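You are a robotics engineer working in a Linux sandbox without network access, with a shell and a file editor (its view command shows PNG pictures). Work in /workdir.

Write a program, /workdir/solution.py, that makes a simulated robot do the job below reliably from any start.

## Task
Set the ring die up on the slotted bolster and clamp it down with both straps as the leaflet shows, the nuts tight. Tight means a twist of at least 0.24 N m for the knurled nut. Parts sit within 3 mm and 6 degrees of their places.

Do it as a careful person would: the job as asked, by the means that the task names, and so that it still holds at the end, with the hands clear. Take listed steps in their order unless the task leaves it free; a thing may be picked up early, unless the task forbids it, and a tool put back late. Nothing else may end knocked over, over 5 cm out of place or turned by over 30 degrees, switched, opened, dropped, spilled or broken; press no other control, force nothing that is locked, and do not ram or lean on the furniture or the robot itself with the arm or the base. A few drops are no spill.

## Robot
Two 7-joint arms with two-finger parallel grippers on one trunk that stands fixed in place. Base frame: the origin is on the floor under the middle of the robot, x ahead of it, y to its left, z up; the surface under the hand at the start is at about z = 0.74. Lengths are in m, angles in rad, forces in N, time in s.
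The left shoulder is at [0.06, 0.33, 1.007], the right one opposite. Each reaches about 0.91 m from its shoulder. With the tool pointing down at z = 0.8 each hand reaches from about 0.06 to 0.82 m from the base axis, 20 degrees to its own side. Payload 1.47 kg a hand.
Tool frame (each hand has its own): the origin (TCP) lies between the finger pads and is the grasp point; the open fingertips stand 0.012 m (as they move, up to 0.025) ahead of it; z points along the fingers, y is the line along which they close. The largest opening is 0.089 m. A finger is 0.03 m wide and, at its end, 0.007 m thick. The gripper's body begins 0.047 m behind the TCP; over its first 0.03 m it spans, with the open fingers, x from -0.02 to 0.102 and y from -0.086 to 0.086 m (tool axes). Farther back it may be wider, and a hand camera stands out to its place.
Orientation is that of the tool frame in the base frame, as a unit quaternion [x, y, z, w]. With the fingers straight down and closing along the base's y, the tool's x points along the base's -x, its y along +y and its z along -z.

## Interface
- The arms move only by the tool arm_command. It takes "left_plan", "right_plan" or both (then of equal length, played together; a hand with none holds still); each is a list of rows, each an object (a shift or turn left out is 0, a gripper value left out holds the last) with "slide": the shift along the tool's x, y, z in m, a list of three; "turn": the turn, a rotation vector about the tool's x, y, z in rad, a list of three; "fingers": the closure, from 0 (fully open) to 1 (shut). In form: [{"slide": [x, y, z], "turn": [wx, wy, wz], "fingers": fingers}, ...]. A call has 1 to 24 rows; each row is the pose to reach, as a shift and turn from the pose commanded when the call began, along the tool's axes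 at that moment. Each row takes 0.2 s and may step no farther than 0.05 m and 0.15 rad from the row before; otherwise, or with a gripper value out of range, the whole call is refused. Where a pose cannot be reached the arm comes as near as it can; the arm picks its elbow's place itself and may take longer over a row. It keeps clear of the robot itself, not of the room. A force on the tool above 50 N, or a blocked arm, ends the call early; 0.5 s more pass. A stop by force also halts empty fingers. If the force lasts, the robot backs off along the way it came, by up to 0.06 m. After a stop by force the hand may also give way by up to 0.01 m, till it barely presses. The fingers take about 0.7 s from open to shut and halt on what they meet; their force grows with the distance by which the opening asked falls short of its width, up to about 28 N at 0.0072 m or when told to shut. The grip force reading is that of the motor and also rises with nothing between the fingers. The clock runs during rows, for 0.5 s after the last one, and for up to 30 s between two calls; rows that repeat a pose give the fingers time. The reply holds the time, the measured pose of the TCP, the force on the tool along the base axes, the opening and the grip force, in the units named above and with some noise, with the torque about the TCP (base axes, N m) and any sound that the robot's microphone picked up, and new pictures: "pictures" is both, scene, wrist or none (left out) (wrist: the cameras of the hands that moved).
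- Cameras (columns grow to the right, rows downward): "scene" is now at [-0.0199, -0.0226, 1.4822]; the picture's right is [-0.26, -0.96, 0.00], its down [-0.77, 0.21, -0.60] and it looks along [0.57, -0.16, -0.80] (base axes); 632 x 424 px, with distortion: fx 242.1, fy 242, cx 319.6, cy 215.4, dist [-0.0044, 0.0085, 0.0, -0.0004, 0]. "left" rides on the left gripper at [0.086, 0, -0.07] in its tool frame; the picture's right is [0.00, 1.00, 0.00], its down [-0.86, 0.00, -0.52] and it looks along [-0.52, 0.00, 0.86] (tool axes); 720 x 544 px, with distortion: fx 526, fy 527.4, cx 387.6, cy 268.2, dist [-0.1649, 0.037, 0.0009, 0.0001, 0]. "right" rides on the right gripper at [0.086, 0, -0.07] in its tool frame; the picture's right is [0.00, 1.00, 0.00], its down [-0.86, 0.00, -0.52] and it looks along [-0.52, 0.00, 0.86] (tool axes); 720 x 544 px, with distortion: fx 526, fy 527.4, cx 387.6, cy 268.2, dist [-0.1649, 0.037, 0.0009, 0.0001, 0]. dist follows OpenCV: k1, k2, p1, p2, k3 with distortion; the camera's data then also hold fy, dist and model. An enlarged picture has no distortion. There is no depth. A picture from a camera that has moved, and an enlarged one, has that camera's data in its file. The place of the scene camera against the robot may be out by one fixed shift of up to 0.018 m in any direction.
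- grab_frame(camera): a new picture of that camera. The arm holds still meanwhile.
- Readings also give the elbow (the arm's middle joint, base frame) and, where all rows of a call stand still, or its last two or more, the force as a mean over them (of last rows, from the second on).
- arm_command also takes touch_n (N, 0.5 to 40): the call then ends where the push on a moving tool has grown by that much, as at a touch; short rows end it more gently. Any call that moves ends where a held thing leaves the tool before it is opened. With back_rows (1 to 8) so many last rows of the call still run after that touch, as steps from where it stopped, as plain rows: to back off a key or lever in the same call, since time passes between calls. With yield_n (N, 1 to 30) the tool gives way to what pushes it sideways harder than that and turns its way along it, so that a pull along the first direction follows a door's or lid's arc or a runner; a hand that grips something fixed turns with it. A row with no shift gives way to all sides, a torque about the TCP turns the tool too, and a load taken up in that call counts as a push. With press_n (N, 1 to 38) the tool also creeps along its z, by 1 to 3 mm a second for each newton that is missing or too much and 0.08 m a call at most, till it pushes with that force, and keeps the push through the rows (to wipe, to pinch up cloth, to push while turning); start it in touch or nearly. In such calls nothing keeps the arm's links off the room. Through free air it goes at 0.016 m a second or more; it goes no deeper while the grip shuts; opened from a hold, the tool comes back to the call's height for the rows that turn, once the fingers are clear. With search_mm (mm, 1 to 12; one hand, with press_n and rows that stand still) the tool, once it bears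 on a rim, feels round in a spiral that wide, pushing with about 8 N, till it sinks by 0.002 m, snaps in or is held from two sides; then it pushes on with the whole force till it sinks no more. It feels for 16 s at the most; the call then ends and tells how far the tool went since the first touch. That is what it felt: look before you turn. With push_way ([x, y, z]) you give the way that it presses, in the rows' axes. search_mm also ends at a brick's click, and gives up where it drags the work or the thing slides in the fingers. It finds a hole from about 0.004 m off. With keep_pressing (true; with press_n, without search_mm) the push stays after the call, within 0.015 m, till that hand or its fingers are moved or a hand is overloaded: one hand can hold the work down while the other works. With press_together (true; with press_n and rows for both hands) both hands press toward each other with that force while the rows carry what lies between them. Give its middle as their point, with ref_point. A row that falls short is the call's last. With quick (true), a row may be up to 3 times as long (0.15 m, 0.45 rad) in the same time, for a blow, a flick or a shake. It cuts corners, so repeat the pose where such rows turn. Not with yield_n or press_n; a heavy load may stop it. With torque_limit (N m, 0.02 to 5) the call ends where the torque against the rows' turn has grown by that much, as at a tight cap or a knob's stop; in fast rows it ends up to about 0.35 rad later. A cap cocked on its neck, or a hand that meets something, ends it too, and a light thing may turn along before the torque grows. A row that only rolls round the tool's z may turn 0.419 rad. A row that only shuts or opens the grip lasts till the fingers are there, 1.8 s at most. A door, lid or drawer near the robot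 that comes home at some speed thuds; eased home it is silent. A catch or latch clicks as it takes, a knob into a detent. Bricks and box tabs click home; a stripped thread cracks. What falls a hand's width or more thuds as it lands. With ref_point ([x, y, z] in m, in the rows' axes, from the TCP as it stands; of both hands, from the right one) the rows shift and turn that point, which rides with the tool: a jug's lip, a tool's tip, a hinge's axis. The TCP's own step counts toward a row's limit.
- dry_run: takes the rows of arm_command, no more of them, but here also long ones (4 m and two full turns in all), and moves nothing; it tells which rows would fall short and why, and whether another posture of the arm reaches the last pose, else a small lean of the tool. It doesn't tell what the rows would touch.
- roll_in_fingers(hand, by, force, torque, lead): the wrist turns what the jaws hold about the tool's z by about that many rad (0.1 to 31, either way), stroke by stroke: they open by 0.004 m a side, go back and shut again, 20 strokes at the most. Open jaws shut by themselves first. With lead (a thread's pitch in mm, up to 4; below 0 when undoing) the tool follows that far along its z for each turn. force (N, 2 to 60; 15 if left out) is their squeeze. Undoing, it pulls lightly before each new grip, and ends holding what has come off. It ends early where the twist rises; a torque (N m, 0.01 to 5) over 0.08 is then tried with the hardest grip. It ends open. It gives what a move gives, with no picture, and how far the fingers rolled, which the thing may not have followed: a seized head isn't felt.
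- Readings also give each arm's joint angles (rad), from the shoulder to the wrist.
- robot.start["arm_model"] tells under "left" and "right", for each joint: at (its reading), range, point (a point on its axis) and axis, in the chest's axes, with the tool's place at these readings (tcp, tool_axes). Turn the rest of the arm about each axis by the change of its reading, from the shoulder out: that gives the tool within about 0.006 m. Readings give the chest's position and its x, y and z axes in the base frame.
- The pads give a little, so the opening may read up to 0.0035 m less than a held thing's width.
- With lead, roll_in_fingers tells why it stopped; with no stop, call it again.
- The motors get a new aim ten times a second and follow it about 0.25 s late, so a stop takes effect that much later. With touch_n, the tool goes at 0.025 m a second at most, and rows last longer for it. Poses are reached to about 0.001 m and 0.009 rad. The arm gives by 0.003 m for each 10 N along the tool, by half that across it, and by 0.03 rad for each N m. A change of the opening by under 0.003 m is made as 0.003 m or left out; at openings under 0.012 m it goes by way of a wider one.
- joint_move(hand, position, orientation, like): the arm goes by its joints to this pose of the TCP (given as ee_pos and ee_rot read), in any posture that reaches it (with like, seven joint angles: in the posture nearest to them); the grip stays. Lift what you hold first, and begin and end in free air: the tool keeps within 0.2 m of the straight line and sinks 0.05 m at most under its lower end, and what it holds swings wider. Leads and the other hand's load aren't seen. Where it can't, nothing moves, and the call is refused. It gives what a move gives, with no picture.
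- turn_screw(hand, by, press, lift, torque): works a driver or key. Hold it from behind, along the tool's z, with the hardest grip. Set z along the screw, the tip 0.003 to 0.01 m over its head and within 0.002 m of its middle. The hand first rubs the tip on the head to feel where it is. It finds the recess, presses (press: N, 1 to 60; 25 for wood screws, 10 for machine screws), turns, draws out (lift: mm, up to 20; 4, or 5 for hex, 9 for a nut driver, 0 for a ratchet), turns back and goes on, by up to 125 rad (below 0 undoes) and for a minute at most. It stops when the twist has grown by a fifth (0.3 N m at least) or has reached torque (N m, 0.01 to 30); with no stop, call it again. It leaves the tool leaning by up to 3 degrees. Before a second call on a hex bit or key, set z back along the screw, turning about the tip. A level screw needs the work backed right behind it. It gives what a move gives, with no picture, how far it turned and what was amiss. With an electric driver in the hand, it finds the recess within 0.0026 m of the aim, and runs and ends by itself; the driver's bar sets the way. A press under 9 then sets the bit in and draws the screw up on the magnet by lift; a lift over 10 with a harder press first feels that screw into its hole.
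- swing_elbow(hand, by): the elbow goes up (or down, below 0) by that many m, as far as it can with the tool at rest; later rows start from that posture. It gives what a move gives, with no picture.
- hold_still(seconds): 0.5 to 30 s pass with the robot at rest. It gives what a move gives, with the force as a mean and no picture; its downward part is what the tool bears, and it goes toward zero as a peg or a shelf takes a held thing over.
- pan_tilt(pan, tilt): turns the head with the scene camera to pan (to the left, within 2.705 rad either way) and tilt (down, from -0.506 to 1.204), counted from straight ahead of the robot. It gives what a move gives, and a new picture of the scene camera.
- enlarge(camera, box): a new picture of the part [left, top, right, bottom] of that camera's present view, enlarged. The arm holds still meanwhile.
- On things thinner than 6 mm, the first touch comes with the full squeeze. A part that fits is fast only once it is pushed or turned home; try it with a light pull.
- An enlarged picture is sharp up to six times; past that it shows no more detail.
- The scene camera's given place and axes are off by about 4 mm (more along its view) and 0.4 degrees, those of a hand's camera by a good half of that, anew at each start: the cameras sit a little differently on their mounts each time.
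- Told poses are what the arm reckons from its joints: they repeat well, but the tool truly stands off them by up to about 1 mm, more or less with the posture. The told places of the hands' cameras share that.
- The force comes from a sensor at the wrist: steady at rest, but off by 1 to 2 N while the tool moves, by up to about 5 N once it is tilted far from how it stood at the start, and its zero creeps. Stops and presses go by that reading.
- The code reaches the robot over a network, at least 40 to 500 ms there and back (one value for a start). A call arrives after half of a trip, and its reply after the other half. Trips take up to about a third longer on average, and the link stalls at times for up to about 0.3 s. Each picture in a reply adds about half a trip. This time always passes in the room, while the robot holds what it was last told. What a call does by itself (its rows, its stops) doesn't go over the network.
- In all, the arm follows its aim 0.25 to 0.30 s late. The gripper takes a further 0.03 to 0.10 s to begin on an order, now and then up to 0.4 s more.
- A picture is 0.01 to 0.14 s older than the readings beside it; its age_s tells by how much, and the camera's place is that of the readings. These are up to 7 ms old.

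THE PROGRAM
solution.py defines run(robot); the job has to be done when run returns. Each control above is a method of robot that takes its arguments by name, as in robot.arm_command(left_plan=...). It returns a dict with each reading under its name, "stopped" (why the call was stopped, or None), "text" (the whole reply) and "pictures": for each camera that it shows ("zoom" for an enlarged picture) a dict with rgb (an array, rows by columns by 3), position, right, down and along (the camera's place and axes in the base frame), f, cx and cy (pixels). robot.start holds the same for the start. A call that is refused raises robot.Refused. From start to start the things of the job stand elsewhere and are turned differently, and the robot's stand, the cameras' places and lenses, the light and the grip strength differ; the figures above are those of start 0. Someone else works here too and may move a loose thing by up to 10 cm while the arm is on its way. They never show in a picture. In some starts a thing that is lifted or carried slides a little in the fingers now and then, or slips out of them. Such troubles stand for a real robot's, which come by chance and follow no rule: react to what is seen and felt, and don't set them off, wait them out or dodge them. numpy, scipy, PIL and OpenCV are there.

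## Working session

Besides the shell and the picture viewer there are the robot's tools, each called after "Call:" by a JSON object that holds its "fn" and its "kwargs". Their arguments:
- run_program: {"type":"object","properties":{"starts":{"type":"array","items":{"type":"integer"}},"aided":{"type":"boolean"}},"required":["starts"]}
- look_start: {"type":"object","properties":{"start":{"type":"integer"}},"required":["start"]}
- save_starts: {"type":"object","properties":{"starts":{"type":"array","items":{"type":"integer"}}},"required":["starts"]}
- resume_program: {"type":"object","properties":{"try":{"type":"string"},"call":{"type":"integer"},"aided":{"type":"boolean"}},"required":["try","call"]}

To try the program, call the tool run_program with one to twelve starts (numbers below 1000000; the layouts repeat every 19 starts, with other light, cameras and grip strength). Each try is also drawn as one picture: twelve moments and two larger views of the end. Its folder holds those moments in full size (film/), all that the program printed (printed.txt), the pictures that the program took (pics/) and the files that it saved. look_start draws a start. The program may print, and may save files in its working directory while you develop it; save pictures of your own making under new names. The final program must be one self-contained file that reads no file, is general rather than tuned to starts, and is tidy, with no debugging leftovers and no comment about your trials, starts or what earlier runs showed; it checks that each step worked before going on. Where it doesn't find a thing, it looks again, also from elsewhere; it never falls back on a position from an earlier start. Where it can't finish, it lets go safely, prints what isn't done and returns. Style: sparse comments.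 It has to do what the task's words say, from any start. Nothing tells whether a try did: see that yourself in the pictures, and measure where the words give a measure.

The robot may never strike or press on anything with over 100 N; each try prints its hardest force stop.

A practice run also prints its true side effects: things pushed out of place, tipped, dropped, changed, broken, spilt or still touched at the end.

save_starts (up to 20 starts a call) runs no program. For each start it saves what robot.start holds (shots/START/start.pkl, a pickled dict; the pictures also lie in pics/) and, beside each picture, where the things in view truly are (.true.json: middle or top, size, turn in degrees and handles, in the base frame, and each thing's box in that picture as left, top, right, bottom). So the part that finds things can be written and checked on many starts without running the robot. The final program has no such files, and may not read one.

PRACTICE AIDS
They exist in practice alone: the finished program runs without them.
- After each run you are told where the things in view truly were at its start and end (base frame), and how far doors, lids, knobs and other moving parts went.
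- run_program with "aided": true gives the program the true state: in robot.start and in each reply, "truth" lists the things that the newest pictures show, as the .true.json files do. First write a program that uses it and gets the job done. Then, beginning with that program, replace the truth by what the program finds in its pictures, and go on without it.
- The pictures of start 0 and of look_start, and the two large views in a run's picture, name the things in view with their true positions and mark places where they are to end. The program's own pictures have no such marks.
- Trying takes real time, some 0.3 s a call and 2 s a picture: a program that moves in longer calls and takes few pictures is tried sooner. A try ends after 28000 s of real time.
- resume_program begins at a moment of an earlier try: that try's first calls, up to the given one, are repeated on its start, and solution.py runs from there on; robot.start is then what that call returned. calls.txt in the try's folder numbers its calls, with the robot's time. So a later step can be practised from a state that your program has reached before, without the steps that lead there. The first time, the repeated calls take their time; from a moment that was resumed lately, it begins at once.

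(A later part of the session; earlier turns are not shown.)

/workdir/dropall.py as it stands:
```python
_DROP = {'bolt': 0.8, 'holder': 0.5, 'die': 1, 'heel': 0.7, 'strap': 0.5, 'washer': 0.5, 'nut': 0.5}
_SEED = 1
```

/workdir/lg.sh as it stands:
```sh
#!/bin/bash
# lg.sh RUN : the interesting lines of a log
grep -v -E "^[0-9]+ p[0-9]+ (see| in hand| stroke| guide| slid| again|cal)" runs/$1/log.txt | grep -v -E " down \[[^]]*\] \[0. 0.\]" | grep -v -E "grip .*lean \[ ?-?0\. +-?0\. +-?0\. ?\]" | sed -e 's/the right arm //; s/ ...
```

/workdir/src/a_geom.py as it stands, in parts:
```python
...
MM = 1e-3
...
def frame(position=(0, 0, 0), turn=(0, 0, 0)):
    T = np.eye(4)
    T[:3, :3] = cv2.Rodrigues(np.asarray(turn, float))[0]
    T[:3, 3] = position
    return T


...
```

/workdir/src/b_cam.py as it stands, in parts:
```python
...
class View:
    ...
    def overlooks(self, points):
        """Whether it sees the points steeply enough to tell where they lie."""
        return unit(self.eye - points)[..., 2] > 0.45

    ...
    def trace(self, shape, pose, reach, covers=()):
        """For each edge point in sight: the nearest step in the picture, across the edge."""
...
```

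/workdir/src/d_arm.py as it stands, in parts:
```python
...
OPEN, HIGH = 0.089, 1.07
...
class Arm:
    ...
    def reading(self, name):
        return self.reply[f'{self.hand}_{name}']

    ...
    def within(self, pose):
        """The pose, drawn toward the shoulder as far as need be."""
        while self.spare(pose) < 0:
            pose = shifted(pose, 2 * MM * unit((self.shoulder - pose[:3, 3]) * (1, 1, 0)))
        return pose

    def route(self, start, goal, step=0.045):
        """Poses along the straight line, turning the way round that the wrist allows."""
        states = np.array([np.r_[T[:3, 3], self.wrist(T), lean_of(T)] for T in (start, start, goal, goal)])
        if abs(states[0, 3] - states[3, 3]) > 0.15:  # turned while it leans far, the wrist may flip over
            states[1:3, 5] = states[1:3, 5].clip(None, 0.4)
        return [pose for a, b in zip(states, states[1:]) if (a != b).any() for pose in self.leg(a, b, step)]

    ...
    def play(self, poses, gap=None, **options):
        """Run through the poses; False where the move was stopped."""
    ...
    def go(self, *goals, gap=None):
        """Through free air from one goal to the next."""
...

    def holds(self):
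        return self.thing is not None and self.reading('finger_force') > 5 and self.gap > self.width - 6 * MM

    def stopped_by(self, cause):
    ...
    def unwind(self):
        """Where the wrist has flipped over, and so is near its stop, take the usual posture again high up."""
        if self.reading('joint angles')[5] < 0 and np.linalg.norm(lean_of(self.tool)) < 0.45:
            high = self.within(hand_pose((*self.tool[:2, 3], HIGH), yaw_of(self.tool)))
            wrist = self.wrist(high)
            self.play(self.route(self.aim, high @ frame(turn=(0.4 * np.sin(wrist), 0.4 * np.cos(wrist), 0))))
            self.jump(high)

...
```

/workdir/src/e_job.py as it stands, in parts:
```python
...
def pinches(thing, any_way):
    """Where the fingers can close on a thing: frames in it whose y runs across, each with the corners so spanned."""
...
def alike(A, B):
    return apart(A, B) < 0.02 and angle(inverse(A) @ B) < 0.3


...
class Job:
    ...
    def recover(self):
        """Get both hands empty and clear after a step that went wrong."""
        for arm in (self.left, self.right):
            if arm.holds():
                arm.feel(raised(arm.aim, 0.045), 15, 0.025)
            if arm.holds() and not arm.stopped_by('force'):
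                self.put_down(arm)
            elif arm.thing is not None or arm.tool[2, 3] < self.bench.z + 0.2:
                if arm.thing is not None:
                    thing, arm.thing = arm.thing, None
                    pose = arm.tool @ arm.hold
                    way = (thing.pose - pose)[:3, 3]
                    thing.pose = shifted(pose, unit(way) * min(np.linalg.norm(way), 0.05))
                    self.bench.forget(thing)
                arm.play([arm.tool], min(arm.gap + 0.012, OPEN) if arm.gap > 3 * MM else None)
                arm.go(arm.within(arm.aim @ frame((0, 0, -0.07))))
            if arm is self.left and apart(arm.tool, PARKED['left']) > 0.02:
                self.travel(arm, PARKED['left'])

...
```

Call:
{"fn": "resume_program", "kwargs": {"try": "023_start0", "call": 60, "aided": true}}

```text
start 0: the program ran to its end; ended at 215 s after 30 calls; force stops 0; side effects: none; picture: runs/025_start0/film.png
truly, at the start (base frame, m): die holder middle [0.394, 0.029, 0.749], turned -177.0 degrees; ring die middle [0.642, -0.453, 0.754], turned -49.0 degrees; tee bolt middle [0.653, 0.113, 0.776], turned 169.0 degrees; heel block middle [0.496, -0.267, 0.75], turned 18.0 degrees; clamp strap middle [0.708, -0.179, 0.746], turned -113.0 degrees; thick washer middle [0.431, -0.127, 0.744], turned -36.0 degrees; tee bolt middle [0.392, -0.213, 0.776], turned -178.0 degrees; heel block middle [0.497, -0.202, 0.75], turned -131.0 degrees; clamp strap middle [0.516, -0.519, 0.746], turned 171.0 degrees; thick washer middle [0.697, -0.458, 0.744], turned -119.0 degrees; knurled nut middle [0.482, 0.046, 0.749], turned -2.0 degrees; knurled nut middle [0.533, -0.387, 0.749], turned -107.0 degrees; slotted bolster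 middle [0.589, -0.16, 0.76], turned -90.0 degrees; clip carton middle [0.468, 0.22, 0.749], turned 0.0 degrees; tag carton middle [0.578, 0.22, 0.749], turned 0.0 degrees; brown mailer right inner wall middle [0.512, 0.291, 0.741], turned to 0.0 degrees (shut 90.0, open 0.0)
truly, at the end (base frame, m): die holder middle [0.394, 0.029, 0.749], turned -177.0 degrees; ring die middle [0.642, -0.453, 0.754], turned -49.0 degrees; tee bolt middle [0.598, -0.088, 0.784], turned 180.0 degrees; heel block middle [0.496, -0.267, 0.75], turned 18.0 degrees; clamp strap middle [0.708, -0.179, 0.746], turned -113.0 degrees; thick washer middle [0.431, -0.127, 0.744], turned -36.0 degrees; tee bolt middle [0.598, -0.232, 0.784], turned -89.0 degrees; heel block middle [0.497, -0.202, 0.75], turned -131.0 degrees; clamp strap middle [0.516, -0.519, 0.746], turned 171.0 degrees; thick washer middle [0.697, -0.458, 0.744], turned -119.0 degrees; knurled nut middle [0.482, 0.046, 0.749], turned -2.0 degrees; knurled nut middle [0.533, -0.387, 0.749], turned -107.0 degrees; slotted bolster middle [0.589, -0.16, 0.76], turned -90.0 degrees; leaflet middle [0.878, -0.211, 0.873], turned -84.0 degrees; tag carton middle [0.578, 0.22, 0.749], turned 0.0 degrees; clip carton middle [0.468, 0.22, 0.749], turned 0.0 degrees
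truly, parts that move: brown mailer right inner wall turns from 90 (shut) to 0 (open) degrees: 0 at the start, 0 to 0 on the way, 0 at the end; brown mailer front wall turns from 90 (shut) to 0 (open) degrees: 0 at the start, 0 to 0 on the way, 0 at the end; brown mailer left front ear turns from 90 (shut) to 0 (open) degrees: -0 at the start, -0 to -0 on the way, -0 at the end; brown mailer right front ear turns from 90 (shut) to 0 (open) degrees: -0 at the start, -0 to -0 on the way, -0 at the end; brown mailer right wall top turns from 90 (shut) to 0 (open) degrees: 0 at the start, 0 to 0 on the way, 0 at the end; brown mailer right back ear turns from 90 (shut) to 0 (open) degrees: 0 at the start, 0 to 0 on the way, 0 at the end; brown mailer right lid wing turns from 90 (shut) to 0 (open) degrees: 0 at the start, 0 to 0 on the way, 0 at the end; brown mailer right outer wall turns from 90 (shut) to 0 (open) degrees: -0 at the start, -0 to -0 on the way, -0 at the end
[0.098, 0.25, 0.096, 1.435, -0.026, 1.459, -1.393] [ 0.599 -0.233  1.07 ]
2
```

```bash
cd /workdir; python3 - <<'E'
def sub(path, old, new, count=1):
    s=open(path).read()
    assert s.count(old)>=1, (path, old)
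    open(path,'w').write(s.replace(old,new,count))
sub('src/e_job.py','''                arm.play([arm.tool], min(arm.gap + 0.012, OPEN) if arm.gap > 3 * MM else None)
                arm.go(arm.within(arm.aim @ frame((0, 0, -0.07))))
''','''                arm.play([arm.tool], min(arm.gap + 0.012, OPEN) if arm.pinches() else None)
                arm.play(arm.route(arm.aim, arm.within(arm.aim @ frame((0, 0, -0.07)))))
''')
sub('src/d_arm.py','''    def holds(self):
        return self.thing is not None and self.reading('finger_force') > 5 and self.gap > self.width - 6 * MM
''','''    def pinches(self):
        return self.reading('finger_force') > 5 and self.gap > 3 * MM

    def holds(self):
        return self.thing is not None and self.pinches() and self.gap > self.width - 6 * MM
''')
E
sed -i 's/_SEED = 1/_SEED = 2/' dropall.py; ./build.sh exp dropall.py
```

```text
1665 solution.py
```

Call:
{"fn": "run_program", "kwargs": {"starts": [0,3,17,2,9,10,13,18], "aided": true}}

```text
start 0: the program ran to its end; ended at 613 s after 274 calls; force stops 0; side effects: cl heel0 is still touched; picture: runs/026_start0/film.png
truly, at the start (base frame, m): die holder middle [0.394, 0.029, 0.749], turned -177.0 degrees; ring die middle [0.642, -0.453, 0.754], turned -49.0 degrees; tee bolt middle [0.653, 0.113, 0.776], turned 169.0 degrees; heel block middle [0.496, -0.267, 0.75], turned 18.0 degrees; clamp strap middle [0.708, -0.179, 0.746], turned -113.0 degrees; thick washer middle [0.431, -0.127, 0.744], turned -36.0 degrees; tee bolt middle [0.392, -0.213, 0.776], turned -178.0 degrees; heel block middle [0.497, -0.202, 0.75], turned -131.0 degrees; clamp strap middle [0.516, -0.519, 0.746], turned 171.0 degrees; thick washer middle [0.697,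 -0.458, 0.744], turned -119.0 degrees; knurled nut middle [0.482, 0.046, 0.749], turned -2.0 degrees; knurled nut middle [0.533, -0.387, 0.749], turned -107.0 degrees; slotted bolster middle [0.589, -0.16, 0.76], turned -90.0 degrees; clip carton middle [0.468, 0.22, 0.749], turned 0.0 degrees; tag carton middle [0.578, 0.22, 0.749], turned 0.0 degrees; brown mailer right inner wall middle [0.512, 0.291, 0.741], turned to 0.0 degrees (shut 90.0, open 0.0)
truly, at the end (base frame, m): die holder middle [0.598, -0.16, 0.777], turned -90.0 degrees; ring die middle [0.598, -0.16, 0.782], turned -49.0 degrees; tee bolt middle [0.598, -0.088, 0.784], turned 179.0 degrees; heel block middle [0.371, -0.46, 1.104], turned -144.0 degrees; clamp strap middle [0.708, -0.179, 0.746], turned -113.0 degrees; thick washer middle [0.431, -0.127, 0.744], turned -36.0 degrees; tee bolt middle [0.598, -0.232, 0.784], turned -180.0 degrees; heel block middle [0.497, -0.202, 0.75], turned -131.0 degrees; clamp strap middle [0.516, -0.519, 0.746], turned 171.0 degrees; thick washer middle [0.697, -0.458, 0.744], turned -119.0 degrees; knurled nut middle [0.482, 0.046, 0.749], turned -2.0 degrees; knurled nut middle [0.533, -0.387, 0.749], turned -107.0 degrees; brown mailer front wall middle [0.421, 0.49, 0.741], turned to 0.0 degrees (shut 90.0, open 0.0); brown mailer left front ear middle [0.422, 0.611, 0.741], turned to -0.0 degrees (shut 90.0, open 0.0); brown mailer right front ear middle [0.422, 0.369, 0.741], turned to -0.0 degrees (shut 90.0, open 0.0); ear defenders middle [0.15, -0.85, 1.001], turned 170.0 degrees
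truly, parts that move: brown mailer right inner wall turns from 90 (shut) to 0 (open) degrees: 0 at the start, 0 to 0 on the way, 0 at the end; brown mailer front wall turns from 90 (shut) to 0 (open) degrees: 0 at the start, 0 to 0 on the way, 0 at the end; brown mailer left front ear turns from 90 (shut) to 0 (open) degrees: -0 at the start, -0 to -0 on the way, -0 at the end; brown mailer right front ear turns from 90 (shut) to 0 (open) degrees: -0 at the start, -0 to -0 on the way, -0 at the end; brown mailer right wall top turns from 90 (shut) to 0 (open) degrees: 0 at the start, 0 to 0 on the way, 0 at the end
Stopped: the right arm stopped in row 4 (right hand): the arm was blocked; the commanded pose is now the measured one.
Stopped: the right arm stopped in row 2 (right hand): the arm was blocked (forearm on something outside); the commanded pose is now the measured one.
Not done: right heel, left heel, right strap, left strap, right washer, left washer, right nut, left nut.

start 3: the program ran to its end; ended at 821 s after 373 calls; force stops 0; side effects: cl strap1 is still touched; picture: runs/026_start3/film.png
truly, at the start (base frame, m): die holder middle [0.408, -0.206, 0.749], turned -102.0 degrees; ring die middle [0.457, -0.418, 0.754], turned -48.0 degrees; tee bolt middle [0.652, -0.283, 0.776], turned -164.0 degrees; heel block middle [0.368, 0.006, 0.75], turned 111.0 degrees; clamp strap middle [0.483, 0.022, 0.746], turned -111.0 degrees; tee bolt middle [0.65, -0.389, 0.776], turned -106.0 degrees; heel block middle [0.516, -0.446, 0.75], turned -132.0 degrees; clamp strap middle [0.36, -0.396, 0.746], turned -126.0 degrees; thick washer middle [0.427, -0.499, 0.744], turned -169.0 degrees; knurled nut middle [0.645, -0.035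, 0.749], turned -57.0 degrees; knurled nut middle [0.493, -0.543, 0.749], turned -112.0 degrees; slotted bolster middle [0.539, -0.21, 0.76], turned -90.0 degrees; clip carton middle [0.418, 0.17, 0.749], turned 0.0 degrees; tag carton middle [0.528, 0.17, 0.749], turned 0.0 degrees; brown mailer right inner wall middle [0.462, 0.241, 0.741], turned to 0.0 degrees (shut 90.0, open 0.0); leaflet middle [0.804, -0.226, 0.873], turned -91.0 degrees
truly, at the end (base frame, m): die holder middle [0.548, -0.21, 0.777], turned -90.0 degrees; ring die middle [0.548, -0.21, 0.782], turned 49.0 degrees; tee bolt middle [0.548, -0.138, 0.784], turned 180.0 degrees; heel block middle [0.548, -0.103, 0.775], turned 90.0 degrees; clamp strap middle [0.483, 0.022, 0.746], turned -111.0 degrees; tee bolt middle [0.548, -0.282, 0.784], turned -89.0 degrees; heel block middle [0.549, -0.316, 0.775], turned -90.0 degrees; clamp strap middle [0.633, -0.512, 1.053], turned -127.0 degrees; thick washer middle [0.427, -0.499, 0.744], turned -169.0 degrees; knurled nut middle [0.645, -0.035, 0.749], turned -57.0 degrees; brown mailer front wall middle [0.371, 0.44, 0.741], turned to 0.0 degrees (shut 90.0, open 0.0); brown mailer left front ear middle [0.372, 0.561, 0.741], turned to -0.0 degrees (shut 90.0, open 0.0); brown mailer right front ear middle [0.372, 0.319, 0.741], turned to -0.0 degrees (shut 90.0, open 0.0); brown mailer middle [0.462, 0.44, 0.741], turned -90.0 degrees; brown mailer left outer wall middle [0.462, 0.57, 0.741], turned to -0.0 degrees (shut 90.0, open 0.0); leaflet middle [0.804, -0.226, 0.873], turned -91.0 degrees
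truly, parts that move: brown mailer right inner wall turns from 90 (shut) to 0 (open) degrees: 0 at the start, 0 to 0 on the way, 0 at the end; brown mailer front wall turns from 90 (shut) to 0 (open) degrees: 0 at the start, 0 to 0 on the way, 0 at the end; brown mailer left front ear turns from 90 (shut) to 0 (open) degrees: -0 at the start, -0 to -0 on the way, -0 at the end; brown mailer right front ear turns from 90 (shut) to 0 (open) degrees: -0 at the start, -0 to -0 on the way, -0 at the end; brown mailer left outer wall turns from 90 (shut) to 0 (open) degrees: -0 at the start, -0 to -0 on the way, -0 at the end; brown mailer left wall top turns from 90 (shut) to 0 (open) degrees: 0 at the start, 0 to 0 on the way, 0 at the end; brown mailer left inner wall turns from 90 (shut) to 0 (open) degrees: 0 at the start, 0 to 0 on the way, 0 at the end; brown mailer right outer wall turns from 90 (shut) to 0 (open) degrees: -0 at the start, -0 to -0 on the way, -0 at the end
Stopped: the right arm refused a move: it found no way there; nothing moved.
Stopped: the right arm refused a move: it found no way there; nothing moved.
Not done: right strap, left strap, right washer, left washer, right nut, left nut.

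start 17: the program ran to its end; ended at 1007 s after 374 calls; force stops 0; side effects: none; picture: runs/026_start17/film.png
truly, at the start (base frame, m): die holder middle [0.323, -0.207, 0.749], turned 168.0 degrees; tee bolt middle [0.385, 0.157, 0.776], turned 23.0 degrees; heel block middle [0.617, -0.125, 0.75], turned 75.0 degrees; clamp strap middle [0.368, 0.076, 0.746], turned -78.0 degrees; thick washer middle [0.548, 0.096, 0.744], turned 151.0 degrees; tee bolt middle [0.335, -0.301, 0.776], turned -133.0 degrees; heel block middle [0.533, -0.28, 0.75], turned -52.0 degrees; clamp strap middle [0.536, -0.422, 0.746], turned -132.0 degrees; thick washer middle [0.396, -0.011, 0.744], turned -110.0 degrees; knurled nut middle [0.44, 0.208, 0.749], turned 72.0 degrees; knurled nut middle [0.365, -0.355, 0.749], turned -143.0 degrees; slotted bolster middle [0.489, -0.11, 0.76], turned -90.0 degrees; leaflet middle [0.778, -0.018, 0.873], turned -83.0 degrees; tag carton middle [0.478, 0.27, 0.749], turned 0.0 degrees; clip carton middle [0.368, 0.27, 0.749], turned 0.0 degrees
truly, at the end (base frame, m): die holder middle [0.498, -0.11, 0.777], turned 90.0 degrees; ring die middle [0.498, -0.11, 0.782], turned -132.0 degrees; tee bolt middle [0.498, -0.038, 0.784], turned -89.0 degrees; thick washer middle [0.548, 0.096, 0.744], turned 151.0 degrees; heel block middle [0.499, -0.003, 0.775], turned -90.0 degrees; clamp strap middle [0.499, -0.038, 0.792], turned -90.0 degrees; thick washer middle [0.411, -0.054, 0.744], turned -98.0 degrees; knurled nut middle [0.44, 0.208, 0.749], turned 72.0 degrees; slotted bolster middle [0.489, -0.11, 0.76], turned -90.0 degrees; tag carton middle [0.478, 0.27, 0.749], turned 0.0 degrees; leaflet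 middle [0.778, -0.018, 0.873], turned -83.0 degrees; clip carton middle [0.368, 0.272, 0.749], turned -1.0 degrees; brown mailer front wall middle [0.321, 0.54, 0.741], turned to 0.0 degrees (shut 90.0, open 0.0); brown mailer right front ear middle [0.322, 0.419, 0.741], turned to -0.0 degrees (shut 90.0, open 0.0); brown mailer middle [0.411, 0.54, 0.741], turned -90.0 degrees; brown mailer right inner wall middle [0.411, 0.341, 0.741], turned to 0.0 degrees (shut 90.0, open 0.0)
truly, parts that move: brown mailer front wall turns from 90 (shut) to 0 (open) degrees: 0 at the start, 0 to 0 on the way, 0 at the end; brown mailer right front ear turns from 90 (shut) to 0 (open) degrees: -0 at the start, -0 to -0 on the way, -0 at the end; brown mailer left front ear turns from 90 (shut) to 0 (open) degrees: -0 at the start, -0 to -0 on the way, -0 at the end; brown mailer right outer wall turns from 90 (shut) to 0 (open) degrees: -0 at the start, -0 to -0 on the way, -0 at the end; brown mailer right inner wall turns from 90 (shut) to 0 (open) degrees: 0 at the start, 0 to 0 on the way, 0 at the end; brown mailer right wall top turns from 90 (shut) to 0 (open) degrees: 0 at the start, 0 to 0 on the way, 0 at the end; brown mailer right back ear turns from 90 (shut) to 0 (open) degrees: 0 at the start, 0 to 0 on the way, 0 at the end; brown mailer right lid wing turns from 90 (shut) to 0 (open) degrees: 0 at the start, 0 to 0 on the way, 0 at the end
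Stopped: the right arm fell short.
Stopped: the right arm fell short.
Not done: right washer, left washer, right nut, left nut.

start 2: the program ran to its end; ended at 2800 s after 328 calls; force stops 0; side effects: cl bolt1 on the floor; picture: runs/026_start2/film.png
truly, at the start (base frame, m): die holder middle [0.391, -0.093, 0.749], turned -65.0 degrees; ring die middle [0.524, -0.398, 0.754], turned -71.0 degrees; tee bolt middle [0.639, 0.223, 0.776], turned -92.0 degrees; heel block middle [0.507, 0.156, 0.75], turned -2.0 degrees; clamp strap middle [0.72, -0.052, 0.746], turned -94.0 degrees; thick washer middle [0.41, -0.185, 0.744], turned -79.0 degrees; tee bolt middle [0.378, -0.38, 0.776], turned -111.0 degrees; heel block middle [0.685, -0.188, 0.75], turned 155.0 degrees; clamp strap middle [0.595, -0.314, 0.746], turned -49.0 degrees; thick washer middle [0.487, -0.001, 0.744], turned 173.0 degrees; knurled nut middle [0.447, 0.187, 0.749], turned -43.0 degrees; knurled nut middle [0.456, -0.308, 0.749], turned 90.0 degrees; slotted bolster middle [0.589, -0.11, 0.76], turned -90.0 degrees; clip carton middle [0.468, 0.27, 0.749], turned 0.0 degrees; tag carton middle [0.578, 0.27, 0.749], turned 0.0 degrees; brown mailer right inner wall middle [0.511, 0.341, 0.741], turned to 0.0 degrees (shut 90.0, open 0.0)
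truly, at the end (base frame, m): die holder middle [0.391, -0.093, 0.749], turned -65.0 degrees; ring die middle [0.524, -0.398, 0.754], turned -71.0 degrees; tee bolt middle [0.598, -0.181, 0.784], turned -91.0 degrees; heel block middle [0.507, 0.156, 0.75], turned -2.0 degrees; clamp strap middle [0.72, -0.052, 0.746], turned -94.0 degrees; thick washer middle [0.41, -0.185, 0.744], turned -79.0 degrees; tee bolt middle [0.42, -0.214, 0.008], turned 54.0 degrees; heel block middle [0.685, -0.188, 0.75], turned 155.0 degrees; clamp strap middle [0.595, -0.314, 0.746], turned -49.0 degrees; thick washer middle [0.487, -0.001, 0.744], turned 173.0 degrees; knurled nut middle [0.447, 0.187, 0.749], turned -43.0 degrees; brown mailer front wall middle [0.421, 0.54, 0.741], turned to 0.0 degrees (shut 90.0, open 0.0); brown mailer right front ear middle [0.422, 0.419, 0.741], turned to -0.0 degrees (shut 90.0, open 0.0); brown mailer left front ear middle [0.422, 0.661, 0.741], turned to -0.0 degrees (shut 90.0, open 0.0); brown mailer middle [0.511, 0.54, 0.741], turned -90.0 degrees; brown mailer right outer wall middle [0.511, 0.41, 0.741], turned to -0.0 degrees (shut 90.0, open 0.0)
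truly, parts that move: brown mailer right inner wall turns from 90 (shut) to 0 (open) degrees: 0 at the start, 0 to 0 on the way, 0 at the end; brown mailer front wall turns from 90 (shut) to 0 (open) degrees: 0 at the start, 0 to 0 on the way, 0 at the end; brown mailer right front ear turns from 90 (shut) to 0 (open) degrees: -0 at the start, -0 to -0 on the way, -0 at the end; brown mailer left front ear turns from 90 (shut) to 0 (open) degrees: -0 at the start, -0 to -0 on the way, -0 at the end; brown mailer right outer wall turns from 90 (shut) to 0 (open) degrees: -0 at the start, -0 to -0 on the way, -0 at the end; brown mailer right wall top turns from 90 (shut) to 0 (open) degrees: 0 at the start, 0 to 0 on the way, 0 at the end; brown mailer right back ear turns from 90 (shut) to 0 (open) degrees: 0 at the start, 0 to 0 on the way, 0 at the end; brown mailer right lid wing turns from 90 (shut) to 0 (open) degrees: 0 at the start, 0 to 0 on the way, 0 at the end
Stopped: the right arm fell short.
Not done: left bolt, holder, die, right heel, left heel, right strap, left strap, right washer, left washer, right nut, left nut.

start 9: the program ran to its end; ended at 171 s after 65 calls; force stops 7, the hardest at 96 N; side effects: goggles tipped; goggles was pushed out of place; cl bolt0 is still touched; picture: runs/026_start9/film.png
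truly, at the start (base frame, m): die holder middle [0.431, 0.074, 0.749], turned 29.0 degrees; ring die middle [0.686, 0.02, 0.754], turned 134.0 degrees; tee bolt middle [0.476, -0.044, 0.776], turned -71.0 degrees; heel block middle [0.708, 0.15, 0.75], turned 68.0 degrees; clamp strap middle [0.444, -0.13, 0.746], turned -157.0 degrees; thick washer middle [0.678, -0.071, 0.744], turned -111.0 degrees; tee bolt middle [0.535, -0.322, 0.776], turned 98.0 degrees; heel block middle [0.47, -0.456, 0.75], turned 103.0 degrees; clamp strap middle [0.605, -0.377, 0.746], turned -51.0 degrees; thick washer middle [0.427, -0.348, 0.744], turned -174.0 degrees; knurled nut middle [0.643, 0.142, 0.749], turned -178.0 degrees; knurled nut middle [0.48, -0.208, 0.749], turned 45.0 degrees; clip carton middle [0.468, 0.27, 0.749], turned 0.0 degrees; tag carton middle [0.578, 0.27, 0.749], turned 0.0 degrees; brown mailer right inner wall middle [0.512, 0.341, 0.741], turned to 0.0 degrees (shut 90.0, open 0.0); slotted bolster middle [0.589, -0.11, 0.76], turned -90.0 degrees
truly, at the end (base frame, m): die holder middle [0.431, 0.074, 0.749], turned 29.0 degrees; ring die middle [0.686, 0.02, 0.754], turned 134.0 degrees; tee bolt middle [0.363, -0.511, 0.947], turned 122.0 degrees; heel block middle [0.708, 0.15, 0.75], turned 68.0 degrees; clamp strap middle [0.444, -0.13, 0.746], turned -157.0 degrees; thick washer middle [0.678, -0.071, 0.744], turned -111.0 degrees; tee bolt middle [0.535, -0.322, 0.776], turned 98.0 degrees; heel block middle [0.47, -0.456, 0.75], turned 103.0 degrees; clamp strap middle [0.605, -0.377, 0.746], turned -51.0 degrees; thick washer middle [0.427, -0.348, 0.744], turned -174.0 degrees; knurled nut middle [0.643, 0.142, 0.749], turned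 -178.0 degrees; knurled nut middle [0.48, -0.208, 0.749], turned 45.0 degrees; brown mailer front wall middle [0.421, 0.54, 0.741], turned to 0.0 degrees (shut 90.0, open 0.0); brown mailer right front ear middle [0.422, 0.419, 0.741], turned to -0.0 degrees (shut 90.0, open 0.0); brown mailer left front ear middle [0.422, 0.661, 0.741], turned to -0.0 degrees (shut 90.0, open 0.0); brown mailer middle [0.512, 0.54, 0.741], turned -90.0 degrees
truly, parts that move: brown mailer right inner wall turns from 90 (shut) to 0 (open) degrees: 0 at the start, 0 to 0 on the way, 0 at the end; brown mailer front wall turns from 90 (shut) to 0 (open) degrees: 0 at the start, 0 to 0 on the way, 0 at the end; brown mailer right front ear turns from 90 (shut) to 0 (open) degrees: -0 at the start, -0 to -0 on the way, -0 at the end; brown mailer left front ear turns from 90 (shut) to 0 (open) degrees: -0 at the start, -0 to -0 on the way, -0 at the end
Stopped: the right arm stopped in row 15 (right hand): the force on the tool passed its limit at 50 N (the readings are from after the stop); the commanded pose is now the measured one.
Stopped: the right arm stopped in row 4 (right hand): the arm was blocked; the commanded pose is now the measured one.
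Not done: right bolt, left bolt, holder, die, right heel, left heel, right strap, left strap, right washer, left washer, right nut, left nut.

start 10: the program ran to its end; ended at 1511 s after 640 calls; force stops 0; side effects: none; picture: runs/026_start10/film.png
truly, at the start (base frame, m): die holder middle [0.354, -0.027, 0.749], turned -137.0 degrees; ring die middle [0.542, -0.348, 0.754], turned 170.0 degrees; tee bolt middle [0.658, 0.184, 0.776], turned 143.0 degrees; heel block middle [0.586, -0.165, 0.75], turned 117.0 degrees; clamp strap middle [0.668, 0.111, 0.746], turned -13.0 degrees; tee bolt middle [0.312, -0.106, 0.776], turned -11.0 degrees; heel block middle [0.463, -0.493, 0.75], turned -177.0 degrees; clamp strap middle [0.322, -0.225, 0.746], turned -66.0 degrees; thick washer middle [0.384, -0.204, 0.744], turned -80.0 degrees; knurled nut middle [0.512, 0.083, 0.749], turned -89.0 degrees; knurled nut middle [0.612, -0.423, 0.749], turned 58.0 degrees; slotted bolster middle [0.489, -0.11, 0.76], turned -90.0 degrees; tag carton middle [0.478, 0.27, 0.749], turned 0.0 degrees; clip carton middle [0.368, 0.27, 0.749], turned 0.0 degrees; leaflet middle [0.766, -0.153, 0.873], turned -86.0 degrees; brown mailer right inner wall middle [0.411, 0.341, 0.741], turned to 0.0 degrees (shut 90.0, open 0.0)
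truly, at the end (base frame, m): die holder middle [0.498, -0.11, 0.777], turned -90.0 degrees; ring die middle [0.498, -0.11, 0.782], turned -5.0 degrees; tee bolt middle [0.498, -0.038, 0.785], turned 87.0 degrees; heel block middle [0.499, -0.003, 0.775], turned -90.0 degrees; clamp strap middle [0.498, -0.038, 0.792], turned -91.0 degrees; tee bolt middle [0.499, -0.181, 0.785], turned 0.0 degrees; knurled nut middle [0.498, -0.038, 0.815], turned -172.0 degrees; knurled nut middle [0.499, -0.181, 0.815], turned 41.0 degrees; brown mailer front wall middle [0.321, 0.54, 0.741], turned to 0.0 degrees (shut 90.0, open 0.0); brown mailer right front ear middle [0.322, 0.419, 0.741], turned to -0.0 degrees (shut 90.0, open 0.0); brown mailer middle [0.411, 0.54, 0.741], turned -90.0 degrees; brown mailer left front ear middle [0.322, 0.661, 0.741], turned to -0.0 degrees (shut 90.0, open 0.0); brown mailer right outer wall middle [0.411, 0.41, 0.741], turned to -0.0 degrees (shut 90.0, open 0.0); brown mailer right inner wall middle [0.411, 0.341, 0.741], turned to 0.0 degrees (shut 90.0, open 0.0); brown mailer left outer wall middle [0.411, 0.67, 0.741], turned to -0.0 degrees (shut 90.0, open 0.0); clip carton middle [0.368, 0.27, 0.749], turned 0.0 degrees
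truly, parts that move: brown mailer right inner wall turns from 90 (shut) to 0 (open) degrees: 0 at the start, 0 to 0 on the way, 0 at the end; brown mailer front wall turns from 90 (shut) to 0 (open) degrees: 0 at the start, 0 to 0 on the way, 0 at the end; brown mailer left front ear turns from 90 (shut) to 0 (open) degrees: -0 at the start, -0 to -0 on the way, -0 at the end; brown mailer right outer wall turns from 90 (shut) to 0 (open) degrees: -0 at the start, -0 to -0 on the way, -0 at the end; brown mailer right wall top turns from 90 (shut) to 0 (open) degrees: 0 at the start, 0 to 0 on the way, 0 at the end; brown mailer right front ear turns from 90 (shut) to 0 (open) degrees: -0 at the start, -0 to -0 on the way, -0 at the end; brown mailer right lid wing turns from 90 (shut) to 0 (open) degrees: 0 at the start, 0 to 0 on the way, 0 at the end; brown mailer right back ear turns from 90 (shut) to 0 (open) degrees: 0 at the start, 0 to 0 on the way, 0 at the end
637 p107 DONE
The die is set up and clamped.

start 13: the program ran to its end; ended at 154 s after 98 calls; force stops 0; side effects: cl bolt0 is still touched; picture: runs/026_start13/film.png
truly, at the start (base frame, m): die holder middle [0.454, -0.399, 0.749], turned 88.0 degrees; ring die middle [0.377, 0.04, 0.754], turned 29.0 degrees; tee bolt middle [0.526, 0.02, 0.776], turned 18.0 degrees; heel block middle [0.576, 0.007, 0.75], turned -95.0 degrees; clamp strap middle [0.38, 0.106, 0.746], turned 11.0 degrees; thick washer middle [0.521, 0.067, 0.744], turned -45.0 degrees; tee bolt middle [0.515, -0.515, 0.776], turned 111.0 degrees; heel block middle [0.376, -0.253, 0.75], turned -41.0 degrees; clamp strap middle [0.304, -0.558, 0.746], turned -107.0 degrees; thick washer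 middle [0.385, -0.185, 0.744], turned 118.0 degrees; knurled nut middle [0.348, -0.019, 0.749], turned 121.0 degrees; knurled nut middle [0.33, -0.339, 0.749], turned -170.0 degrees; slotted bolster middle [0.489, -0.21, 0.76], turned -90.0 degrees; clip carton middle [0.368, 0.17, 0.749], turned 0.0 degrees; tag carton middle [0.478, 0.17, 0.749], turned 0.0 degrees
truly, at the end (base frame, m): die holder middle [0.454, -0.399, 0.749], turned 88.0 degrees; ring die middle [0.377, 0.04, 0.754], turned 29.0 degrees; tee bolt middle [0.341, -0.115, 0.811], turned -45.0 degrees; heel block middle [0.576, 0.007, 0.75], turned -95.0 degrees; clamp strap middle [0.38, 0.106, 0.746], turned 11.0 degrees; thick washer middle [0.521, 0.067, 0.744], turned -45.0 degrees; heel block middle [0.376, -0.253, 0.75], turned -41.0 degrees; clamp strap middle [0.304, -0.558, 0.746], turned -107.0 degrees; thick washer middle [0.385, -0.185, 0.744], turned 118.0 degrees; knurled nut middle [0.348, -0.019, 0.749], turned 121.0 degrees; knurled nut middle [0.33, -0.339, 0.749], turned -170.0 degrees; slotted bolster middle [0.489, -0.21, 0.76], turned -90.0 degrees; clip carton middle [0.368, 0.17, 0.749], turned 0.0 degrees; brown mailer front wall middle [0.321, 0.44, 0.741], turned to 0.0 degrees (shut 90.0, open 0.0); brown mailer left front ear middle [0.322, 0.561, 0.741], turned to -0.0 degrees (shut 90.0, open 0.0); tag carton middle [0.478, 0.17, 0.749], turned 0.0 degrees
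truly, parts that move: brown mailer front wall turns from 90 (shut) to 0 (open) degrees: 0 at the start, 0 to 0 on the way, 0 at the end; brown mailer left front ear turns from 90 (shut) to 0 (open) degrees: -0 at the start, -0 to -0 on the way, -0 at the end; brown mailer left outer wall turns from 90 (shut) to 0 (open) degrees: -0 at the start, -0 to -0 on the way, -0 at the end; brown mailer right inner wall turns from 90 (shut) to 0 (open) degrees: 0 at the start, 0 to 0 on the way, 0 at the end; brown mailer right wall top turns from 90 (shut) to 0 (open) degrees: 0 at the start, 0 to 0 on the way, 0 at the end
Stopped: the right arm fell short.
Stopped: the right arm fell short.
Not done: right bolt, left bolt, holder, die, right heel, left heel, right strap, left strap, right washer, left washer, right nut, left nut.

start 18: the program ran to its end; ended at 980 s after 453 calls; force stops 0; side effects: none; picture: runs/026_start18/film.png
truly, at the start (base frame, m): die holder middle [0.551, 0.094, 0.749], turned 15.0 degrees; ring die middle [0.746, -0.29, 0.754], turned 100.0 degrees; tee bolt middle [0.522, 0.168, 0.776], turned -12.0 degrees; heel block middle [0.446, -0.012, 0.75], turned 117.0 degrees; clamp strap middle [0.684, 0.129, 0.746], turned 122.0 degrees; thick washer middle [0.448, 0.099, 0.744], turned 159.0 degrees; tee bolt middle [0.815, -0.322, 0.776], turned -113.0 degrees; heel block middle [0.511, -0.324, 0.75], turned 85.0 degrees; clamp strap middle [0.479, -0.428, 0.746], turned 110.0 degrees; thick washer middle [0.43, -0.201, 0.744], turned 41.0 degrees; knurled nut middle [0.395, 0.095, 0.749], turned -108.0 degrees; knurled nut middle [0.62, -0.304, 0.749], turned 146.0 degrees; slotted bolster middle [0.589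, -0.11, 0.76], turned -90.0 degrees; clip carton middle [0.468, 0.27, 0.749], turned 0.0 degrees; tag carton middle [0.578, 0.27, 0.749], turned 0.0 degrees
truly, at the end (base frame, m): die holder middle [0.598, -0.11, 0.777], turned -90.0 degrees; ring die middle [0.598, -0.11, 0.782], turned 135.0 degrees; heel block middle [0.598, -0.003, 0.775], turned 90.0 degrees; clamp strap middle [0.598, -0.039, 0.792], turned -90.0 degrees; tee bolt middle [0.598, -0.038, 0.785], turned 177.0 degrees; clamp strap middle [0.598, -0.182, 0.792], turned 90.0 degrees; brown mailer front wall middle [0.421, 0.54, 0.741], turned to 0.0 degrees (shut 90.0, open 0.0); brown mailer right front ear middle [0.422, 0.419, 0.741], turned to -0.0 degrees (shut 90.0, open 0.0); brown mailer left front ear middle [0.422, 0.661, 0.741], turned to -0.0 degrees (shut 90.0, open 0.0); brown mailer middle [0.511, 0.54, 0.741], turned -90.0 degrees; brown mailer right outer wall middle [0.511, 0.41, 0.741], turned to -0.0 degrees (shut 90.0, open 0.0); brown mailer right wall top middle [0.511, 0.375, 0.741], turned to 0.0 degrees (shut 90.0, open 0.0); ear defenders middle [0.15, -0.8, 1.001], turned 170.0 degrees; brown mailer right inner wall middle [0.511, 0.341, 0.741], turned to 0.0 degrees (shut 90.0, open 0.0)
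truly, parts that move: brown mailer front wall turns from 90 (shut) to 0 (open) degrees: 0 at the start, 0 to 0 on the way, 0 at the end; brown mailer right front ear turns from 90 (shut) to 0 (open) degrees: -0 at the start, -0 to -0 on the way, -0 at the end; brown mailer left front ear turns from 90 (shut) to 0 (open) degrees: -0 at the start, -0 to -0 on the way, -0 at the end; brown mailer right inner wall turns from 90 (shut) to 0 (open) degrees: 0 at the start, 0 to 0 on the way, 0 at the end; brown mailer right wall top turns from 90 (shut) to 0 (open) degrees: 0 at the start, 0 to 0 on the way, 0 at the end; brown mailer right outer wall turns from 90 (shut) to 0 (open) degrees: -0 at the start, -0 to -0 on the way, -0 at the end
450 p107 DONE
The die is set up and clamped.
```

```bash
cd /workdir; cat > tr.sh <<'E'
#!/bin/bash
# tr.sh RUN FROM TO : short trace
awk -v a=$2 -v b=$3 '$1>=a && $1<=b' runs/$1/trace.txt | sed -e "s/arm_command //; s/M=\[[^]]*\]//; s/rot=\[[^]]*\]//; s/grip=[0-9.]*//; s/t=[0-9]* //; s/{'pictures': 'wrist'}/pic/; s/{}//; s/\[\]//; s/; the commanded.*//; s/(right hand)//; s/  */ /g" | cut -c1-${4:-175}
E
chmod +x tr.sh; ./lg.sh 026_start9 120; ./tr.sh 026_start9 33 52
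```

```text
27 p8 DROP bolt 7 9
27 p8 TROUBLE the held thing left the tool
27 p8 lost bolt [ 529.6 -184.4 813.6]
31 p9 found bolt [ 565.2 -284.6 748.8] [ 9.4 3.3 -0.9] 0.63
31 p9 relay bolt right 6.00
36 p10 grip bolt room 6.00 gap 9.50 lean [-0. -5.6 -0. ] -0.23
37 p10 TROUBLE stopped in row 22 (right hand): the arm was blocked; the commanded pose is now the measured one
39 p10 TROUBLE stopped in row 4 (right hand): the arm was blocked; the commanded pose is now the measured one
41 p10 TROUBLE stopped in row 3 (right hand): the arm was blocked (forearm on something outside); the commanded pose is 
43 p10 TROUBLE stopped in row 4 (right hand): the arm was blocked; the commanded pose is now the measured one
45 p10 TROUBLE stopped in row 4 (right hand): the force on the tool passed its limit at 83 N (the readings are from afte
47 p10 TROUBLE stopped in row 4 (right hand): the force on the tool passed its limit at 50 N (the readings are from afte
49 p10 TROUBLE stopped in row 15 (right hand): the force on the tool passed its limit at 50 N (the readings are from aft
51 p10 TROUBLE stopped in row 9 (right hand): the arm was blocked; the commanded pose is now the measured one
53 p10 TROUBLE stopped in row 4 (right hand): the force on the tool passed its limit at 79 N (the readings are from afte
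55 p10 TROUBLE stopped in row 8 (right hand): the force on the tool passed its limit at 96 N (the readings are from afte
57 p10 TROUBLE stopped in row 6 (right hand): the force on the tool passed its limit at 87 N (the readings are from afte
59 p10 TROUBLE stopped in row 4 (right hand): the force on the tool passed its limit at 74 N (the readings are from afte
61 p10 TROUBLE stopped in row 4 (right hand): the arm was blocked; the commanded pose is now the measured one
63 p10 TROUBLE stopped in row 4 (right hand): the arm was blocked; the commanded pose is now the measured one
65 p10 TROUBLE stopped in row 4 (right hand): the arm was blocked; the commanded pose is now the measured one
65 p10 real time 234.33 cpu 19.58
33 p10 right pic pos=[ 589.5 -276.1 849.2] F=[0.0, 0.4, 0.2] q=[-0.13 0.89 0.48 1.14 -0.39 1.77 -0. ] gap=22.0 
34 p10 right pos=[ 615.8 -268.1 826.5] F=[0.1, 0.1, 0.4] q=[-0.05 1.05 0.44 0.9 -0.41 1.82 -0.02] gap=22.0 
35 p10 right {'touch_n': 6} pos=[ 583. -279.4 771.3] F=[0.0, 0.3, 0.3] q=[-0.16 0.96 0.48 1.25 -0.43 1.6 0.04] gap=22.0 
36 p10 right pos=[ 583. -279.2 771.3] F=[0.1, 0.3, 0.3] q=[-0.16 0.96 0.48 1.25 -0.43 1.6 0.04] gap=9.5 
37 p10 right pos=[ 607.8 -354. 845.5] F=[0.7, 0.1, -0.5] q=[-1.55 1.18 1.3 2.35 0.21 0.06 -1.7 ] gap=9.5 stopped in row 22 : the arm was blocked
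38 p10 right {'touch_n': 15} pos=[ 607.6 -354.1 889.9] F=[0.3, -0.3, -0.6] q=[-1.6 1.09 1.4 2.37 0.23 0.11 -1.62] gap=9.5 
39 p10 right pos=[ 603. -358.1 869. ] F=[0.7, -0.2, -0.9] q=[-1.6 1.14 1.35 2.37 0.19 0.1 -1.67] gap=9.5 stopped in row 4 : the arm was blocked
40 p10 right {'touch_n': 15} pos=[ 603.5 -360.4 870.7] F=[0.6, -0.1, -0.8] q=[-1.6 1.14 1.35 2.37 0.19 0.1 -1.67] gap=9.5 stopped in row 3 : the arm was blocked (forearm on so
41 p10 right pos=[ 603.8 -359.9 870.4] F=[0.3, 0.1, -0.5] q=[-1.6 1.14 1.35 2.37 0.18 0.1 -1.67] gap=9.5 stopped in row 3 : the arm was blocked (forearm on something outside)
42 p10 right {'touch_n': 15} pos=[ 603.8 -359.6 915.4] F=[0.7, -0.5, -0.6] q=[-1.66 1.06 1.45 2.38 0.21 0.15 -1.59] gap=9.5 
43 p10 right pos=[ 599. -364. 884.3] F=[0.7, 0.5, -0.5] q=[-1.64 1.12 1.39 2.39 0.18 0.12 -1.63] gap=9.5 stopped in row 4 : the arm was blocked
44 p10 right {'touch_n': 15} pos=[ 598.8 -364.2 929.8] F=[0.6, 0.7, -0.7] q=[-1.7 1.04 1.49 2.39 0.2 0.18 -1.55] gap=9.5 
45 p10 right pos=[ 578. -383.3 916.6] F=[0.9, 1.2, 0.2] q=[-1.79 1.06 1.49 2.46 0.18 0.15 -1.58] gap=9.5 stopped in row 4 : the force on the tool passed its limit at 83 N (the
46 p10 right {'touch_n': 15} pos=[ 577.9 -384.4 960.8] F=[0.6, 0.1, -0.2] q=[-1.86 1. 1.6 2.44 0.2 0.22 -1.5 ] gap=9.5 
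47 p10 right pos=[ 551.5 -406.2 934.3] F=[0.1, 0.2, -0.7] q=[-1.96 1.04 1.57 2.53 0.18 0.18 -1.54] gap=9.5 stopped in row 4 : the force on the tool passed its limit at 50 N (t
48 p10 right {'touch_n': 15} pos=[ 551.7 -407.2 979.2] F=[0.3, 0.0, -0.5] q=[-2.03 0.98 1.7 2.52 0.19 0.24 -1.45] gap=9.5 
49 p10 right pos=[ 473.4 -470.3 848.1] F=[0.2, 0.1, -0.5] q=[-2.06 0.61 1.48 2.52 0.11 0.44 -1.52] gap=9.5 stopped in row 15 : the force on the tool passed its limit at 50 N (
50 p10 right {'touch_n': 15} pos=[ 473.6 -470.8 892.7] F=[0.3, -0.1, -0.7] q=[-2.23 0.59 1.68 2.5 0.11 0.56 -1.45] gap=9.5 
51 p10 right pos=[ 453.4 -482.2 868.9] F=[0.0, 0.0, -0.9] q=[-2.36 0.59 1.74 2.69 0.13 0.27 -1.33] gap=9.5 stopped in row 9 : the arm was blocked
52 p10 right {'touch_n': 15} pos=[ 453.4 -482.7 913.7] F=[0.3, 0.2, -0.4] q=[-2.55 0.61 1.96 2.66 0.09 0.41 -1.22] gap=9.5 
```

```bash
cd /workdir; for s in 0 3 17 2 13; do echo == $s; ./lg.sh 026_start$s 100 | grep -v sits | awk '{k=$3 $4 $5; if (k!=last || $3!="TROUBLE") print; last=k}' | tail -22; done
```

```text
== 0
174 p43 found die [486.4 -99. 754.4] [ 0. 0. 10.] 0.64
181 p45 TROUBLE stopped in row 6 (right hand): the held thing left the tool; the commanded pose is n
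181 p45 lost die [ 501.5 -113. 788.6]
192 p49 found die [ 500. -120.4 755.4] [-7.1 7.1 0. ] 0.64
192 p49 relay die right 6.00
198 p50 grip die room 5.57 gap 29.10 lean [ 0. -5.6 0. ] -1.86
203 p51 put down [ 0.4 -0.2 -0.1] lean [-0. 9.7 0. ] -0.33
216 p55 wring [ 0. 0.2 -1.6] [0.8 0.1 2.2]
217 p55 wring [ 1. -0.4 -2.6] [ 1.8 -1.3 2.3]
218 p55 wring [ 0.5 -0.1 -4.4] [ 1.2 0.3 -1.2]
227 p57 TROUBLE the heel is not between the fingers
231 p58 lost heel [ 495.8 -267. 740.4]
231 p58 found heel [ 446. -249.1 750.9] [ 0. 0. 10.] 0.77
231 p58 TROUBLE the heel is not where it was
240 p60 DROP heel 8 14
240 p60 TROUBLE the held thing left the tool
240 p60 lost heel [ 528.4 -282.9 797.5]
244 p61 found heel [ 512.4 -327.4 752.4] [-1.9 9.8 0. ] 0.72
244 p61 relay heel right 2.66
249 p62 grip heel room 3.14 gap 35.80 lean [-0. -5.6 -0. ] -1.70
250 p62 TROUBLE stopped in row 18 (right hand): the arm was blocked; the commanded pose is now the m
274 p62 real time 849.07 cpu 65.14
== 3
248 p70 relay strap right 6.00
257 p72 put down [-0.4 -0.3 0.3] lean [-0. -0. -0.] 1.84
260 p73 relay strap right 6.00
269 p75 put down [0.6 0.3 0. ] lean [ 0. -0. 0.] 1.86
272 p76 relay strap right 6.00
281 p78 put down [ 0. -0.1 -0. ] lean [ 0. 0. -0.] 1.87
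284 p79 relay strap right 6.00
293 p81 put down [0.1 0.1 0.1] lean [-0. -0. -0.] 1.89
296 p82 lost strap [ 611.4 -428.8 768.4]
300 p84 tracked strap [ 591.2 -452.4 756.2] [-8.8 4.8 -0.1] 0.77
300 p84 relay strap right 2.50
307 p86 grip strap room 2.50 gap 84.00 lean [-0. 10. 0.] 0.28
311 p87 put down [0.4 0. 0.3] lean [-0. 10. 0.] 0.18
314 p88 TROUBLE the strap cannot be taken
316 p88 relay strap right 2.50
321 p89 grip strap room 2.50 gap 84.00 lean [-0. 10. 0.] 0.18
325 p90 put down [ 0.8 -0.1 0.1] lean [ 0. 10. -0.] 0.18
328 p91 relay strap right 2.50
333 p92 grip strap room 2.50 gap 84.00 lean [-0. 11. 0.] 0.19
334 p92 TROUBLE fell short
337 p92 TROUBLE refused a move: it found no way there; nothing moved
373 p92 real time 1068.31 cpu 89.25
== 17
200 p60 lost die [ 264.6 -124.6 764.9]
200 p60 found die [277.5 -37.6 756.2] [-6.6 -7.5 0. ] 0.70
200 p60 TROUBLE the die is not where it was
202 p60 relay die left 6.00
208 p61 grip die room 4.00 gap 28.90 lean [ 0. -5.6 -0. ] 1.25
213 p62 put down [ 0.2 -0.2 -1.1] lean [-0. 9.8 0. ] 0.89
228 p66 wring [-0.1 -0.1 -2.5] [-0.1 -0.1 -0.4]
229 p66 wring [ 0.2 -0.5 -3.4] [ 0.1 -0.1 -0.5]
240 p69 DROP heel 7 9
240 p69 TROUBLE the held thing left the tool
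240 p69 lost heel [ 513.5 -269.8 790.4]
244 p70 found heel [ 495.1 -259.1 751.7] [ 0. 0. 10.] 0.59
255 p73 down [-0.9 0.1 3.9] [-0.4 0.1] [0.1 0. 0.8] 36.00
265 p76 TROUBLE the heel is not held as it should be
270 p77 put down [-0.1 0.7 -0.1] lean [ 0. -0. -0.] -1.51
317 p91 TROUBLE fell short
344 p96 DROP washer 4 10
344 p96 TROUBLE the held thing left the tool
344 p96 lost washer [416.4 -75.8 797.9]
348 p97 found washer [410.1 -54.5 745.2] [ 0. 0. 10.] 0.81
351 p98 TROUBLE fell short
374 p98 real time 1250.26 cpu 193.07
== 2
27 p8 DROP bolt 2 10
27 p8 TROUBLE the held thing left the tool
27 p8 lost bolt [ 404.1 -355.8 768. ]
57 p21 relay bolt left 6.00
71 p24 put down [0.2 0.6 0.2] lean [-0. 0. 0.] -2.28
147 p55 TROUBLE no bolt was found
200 p79 TROUBLE fell short
328 p134 real time 4085.35 cpu 2023.69
== 13
27 p8 DROP bolt 4 13
27 p8 TROUBLE the held thing left the tool
27 p8 lost bolt [506.2 -66. 787.2]
31 p9 found bolt [538.2 12.6 749.2] [ 5.3 8.4 -0.9] 0.65
31 p9 relay bolt right 5.83
36 p10 grip bolt room 5.66 gap 22.00 lean [-0. -5.6 -0. ] -0.40
42 p12 TROUBLE fell short
98 p26 real time 237.41 cpu 22.02
```

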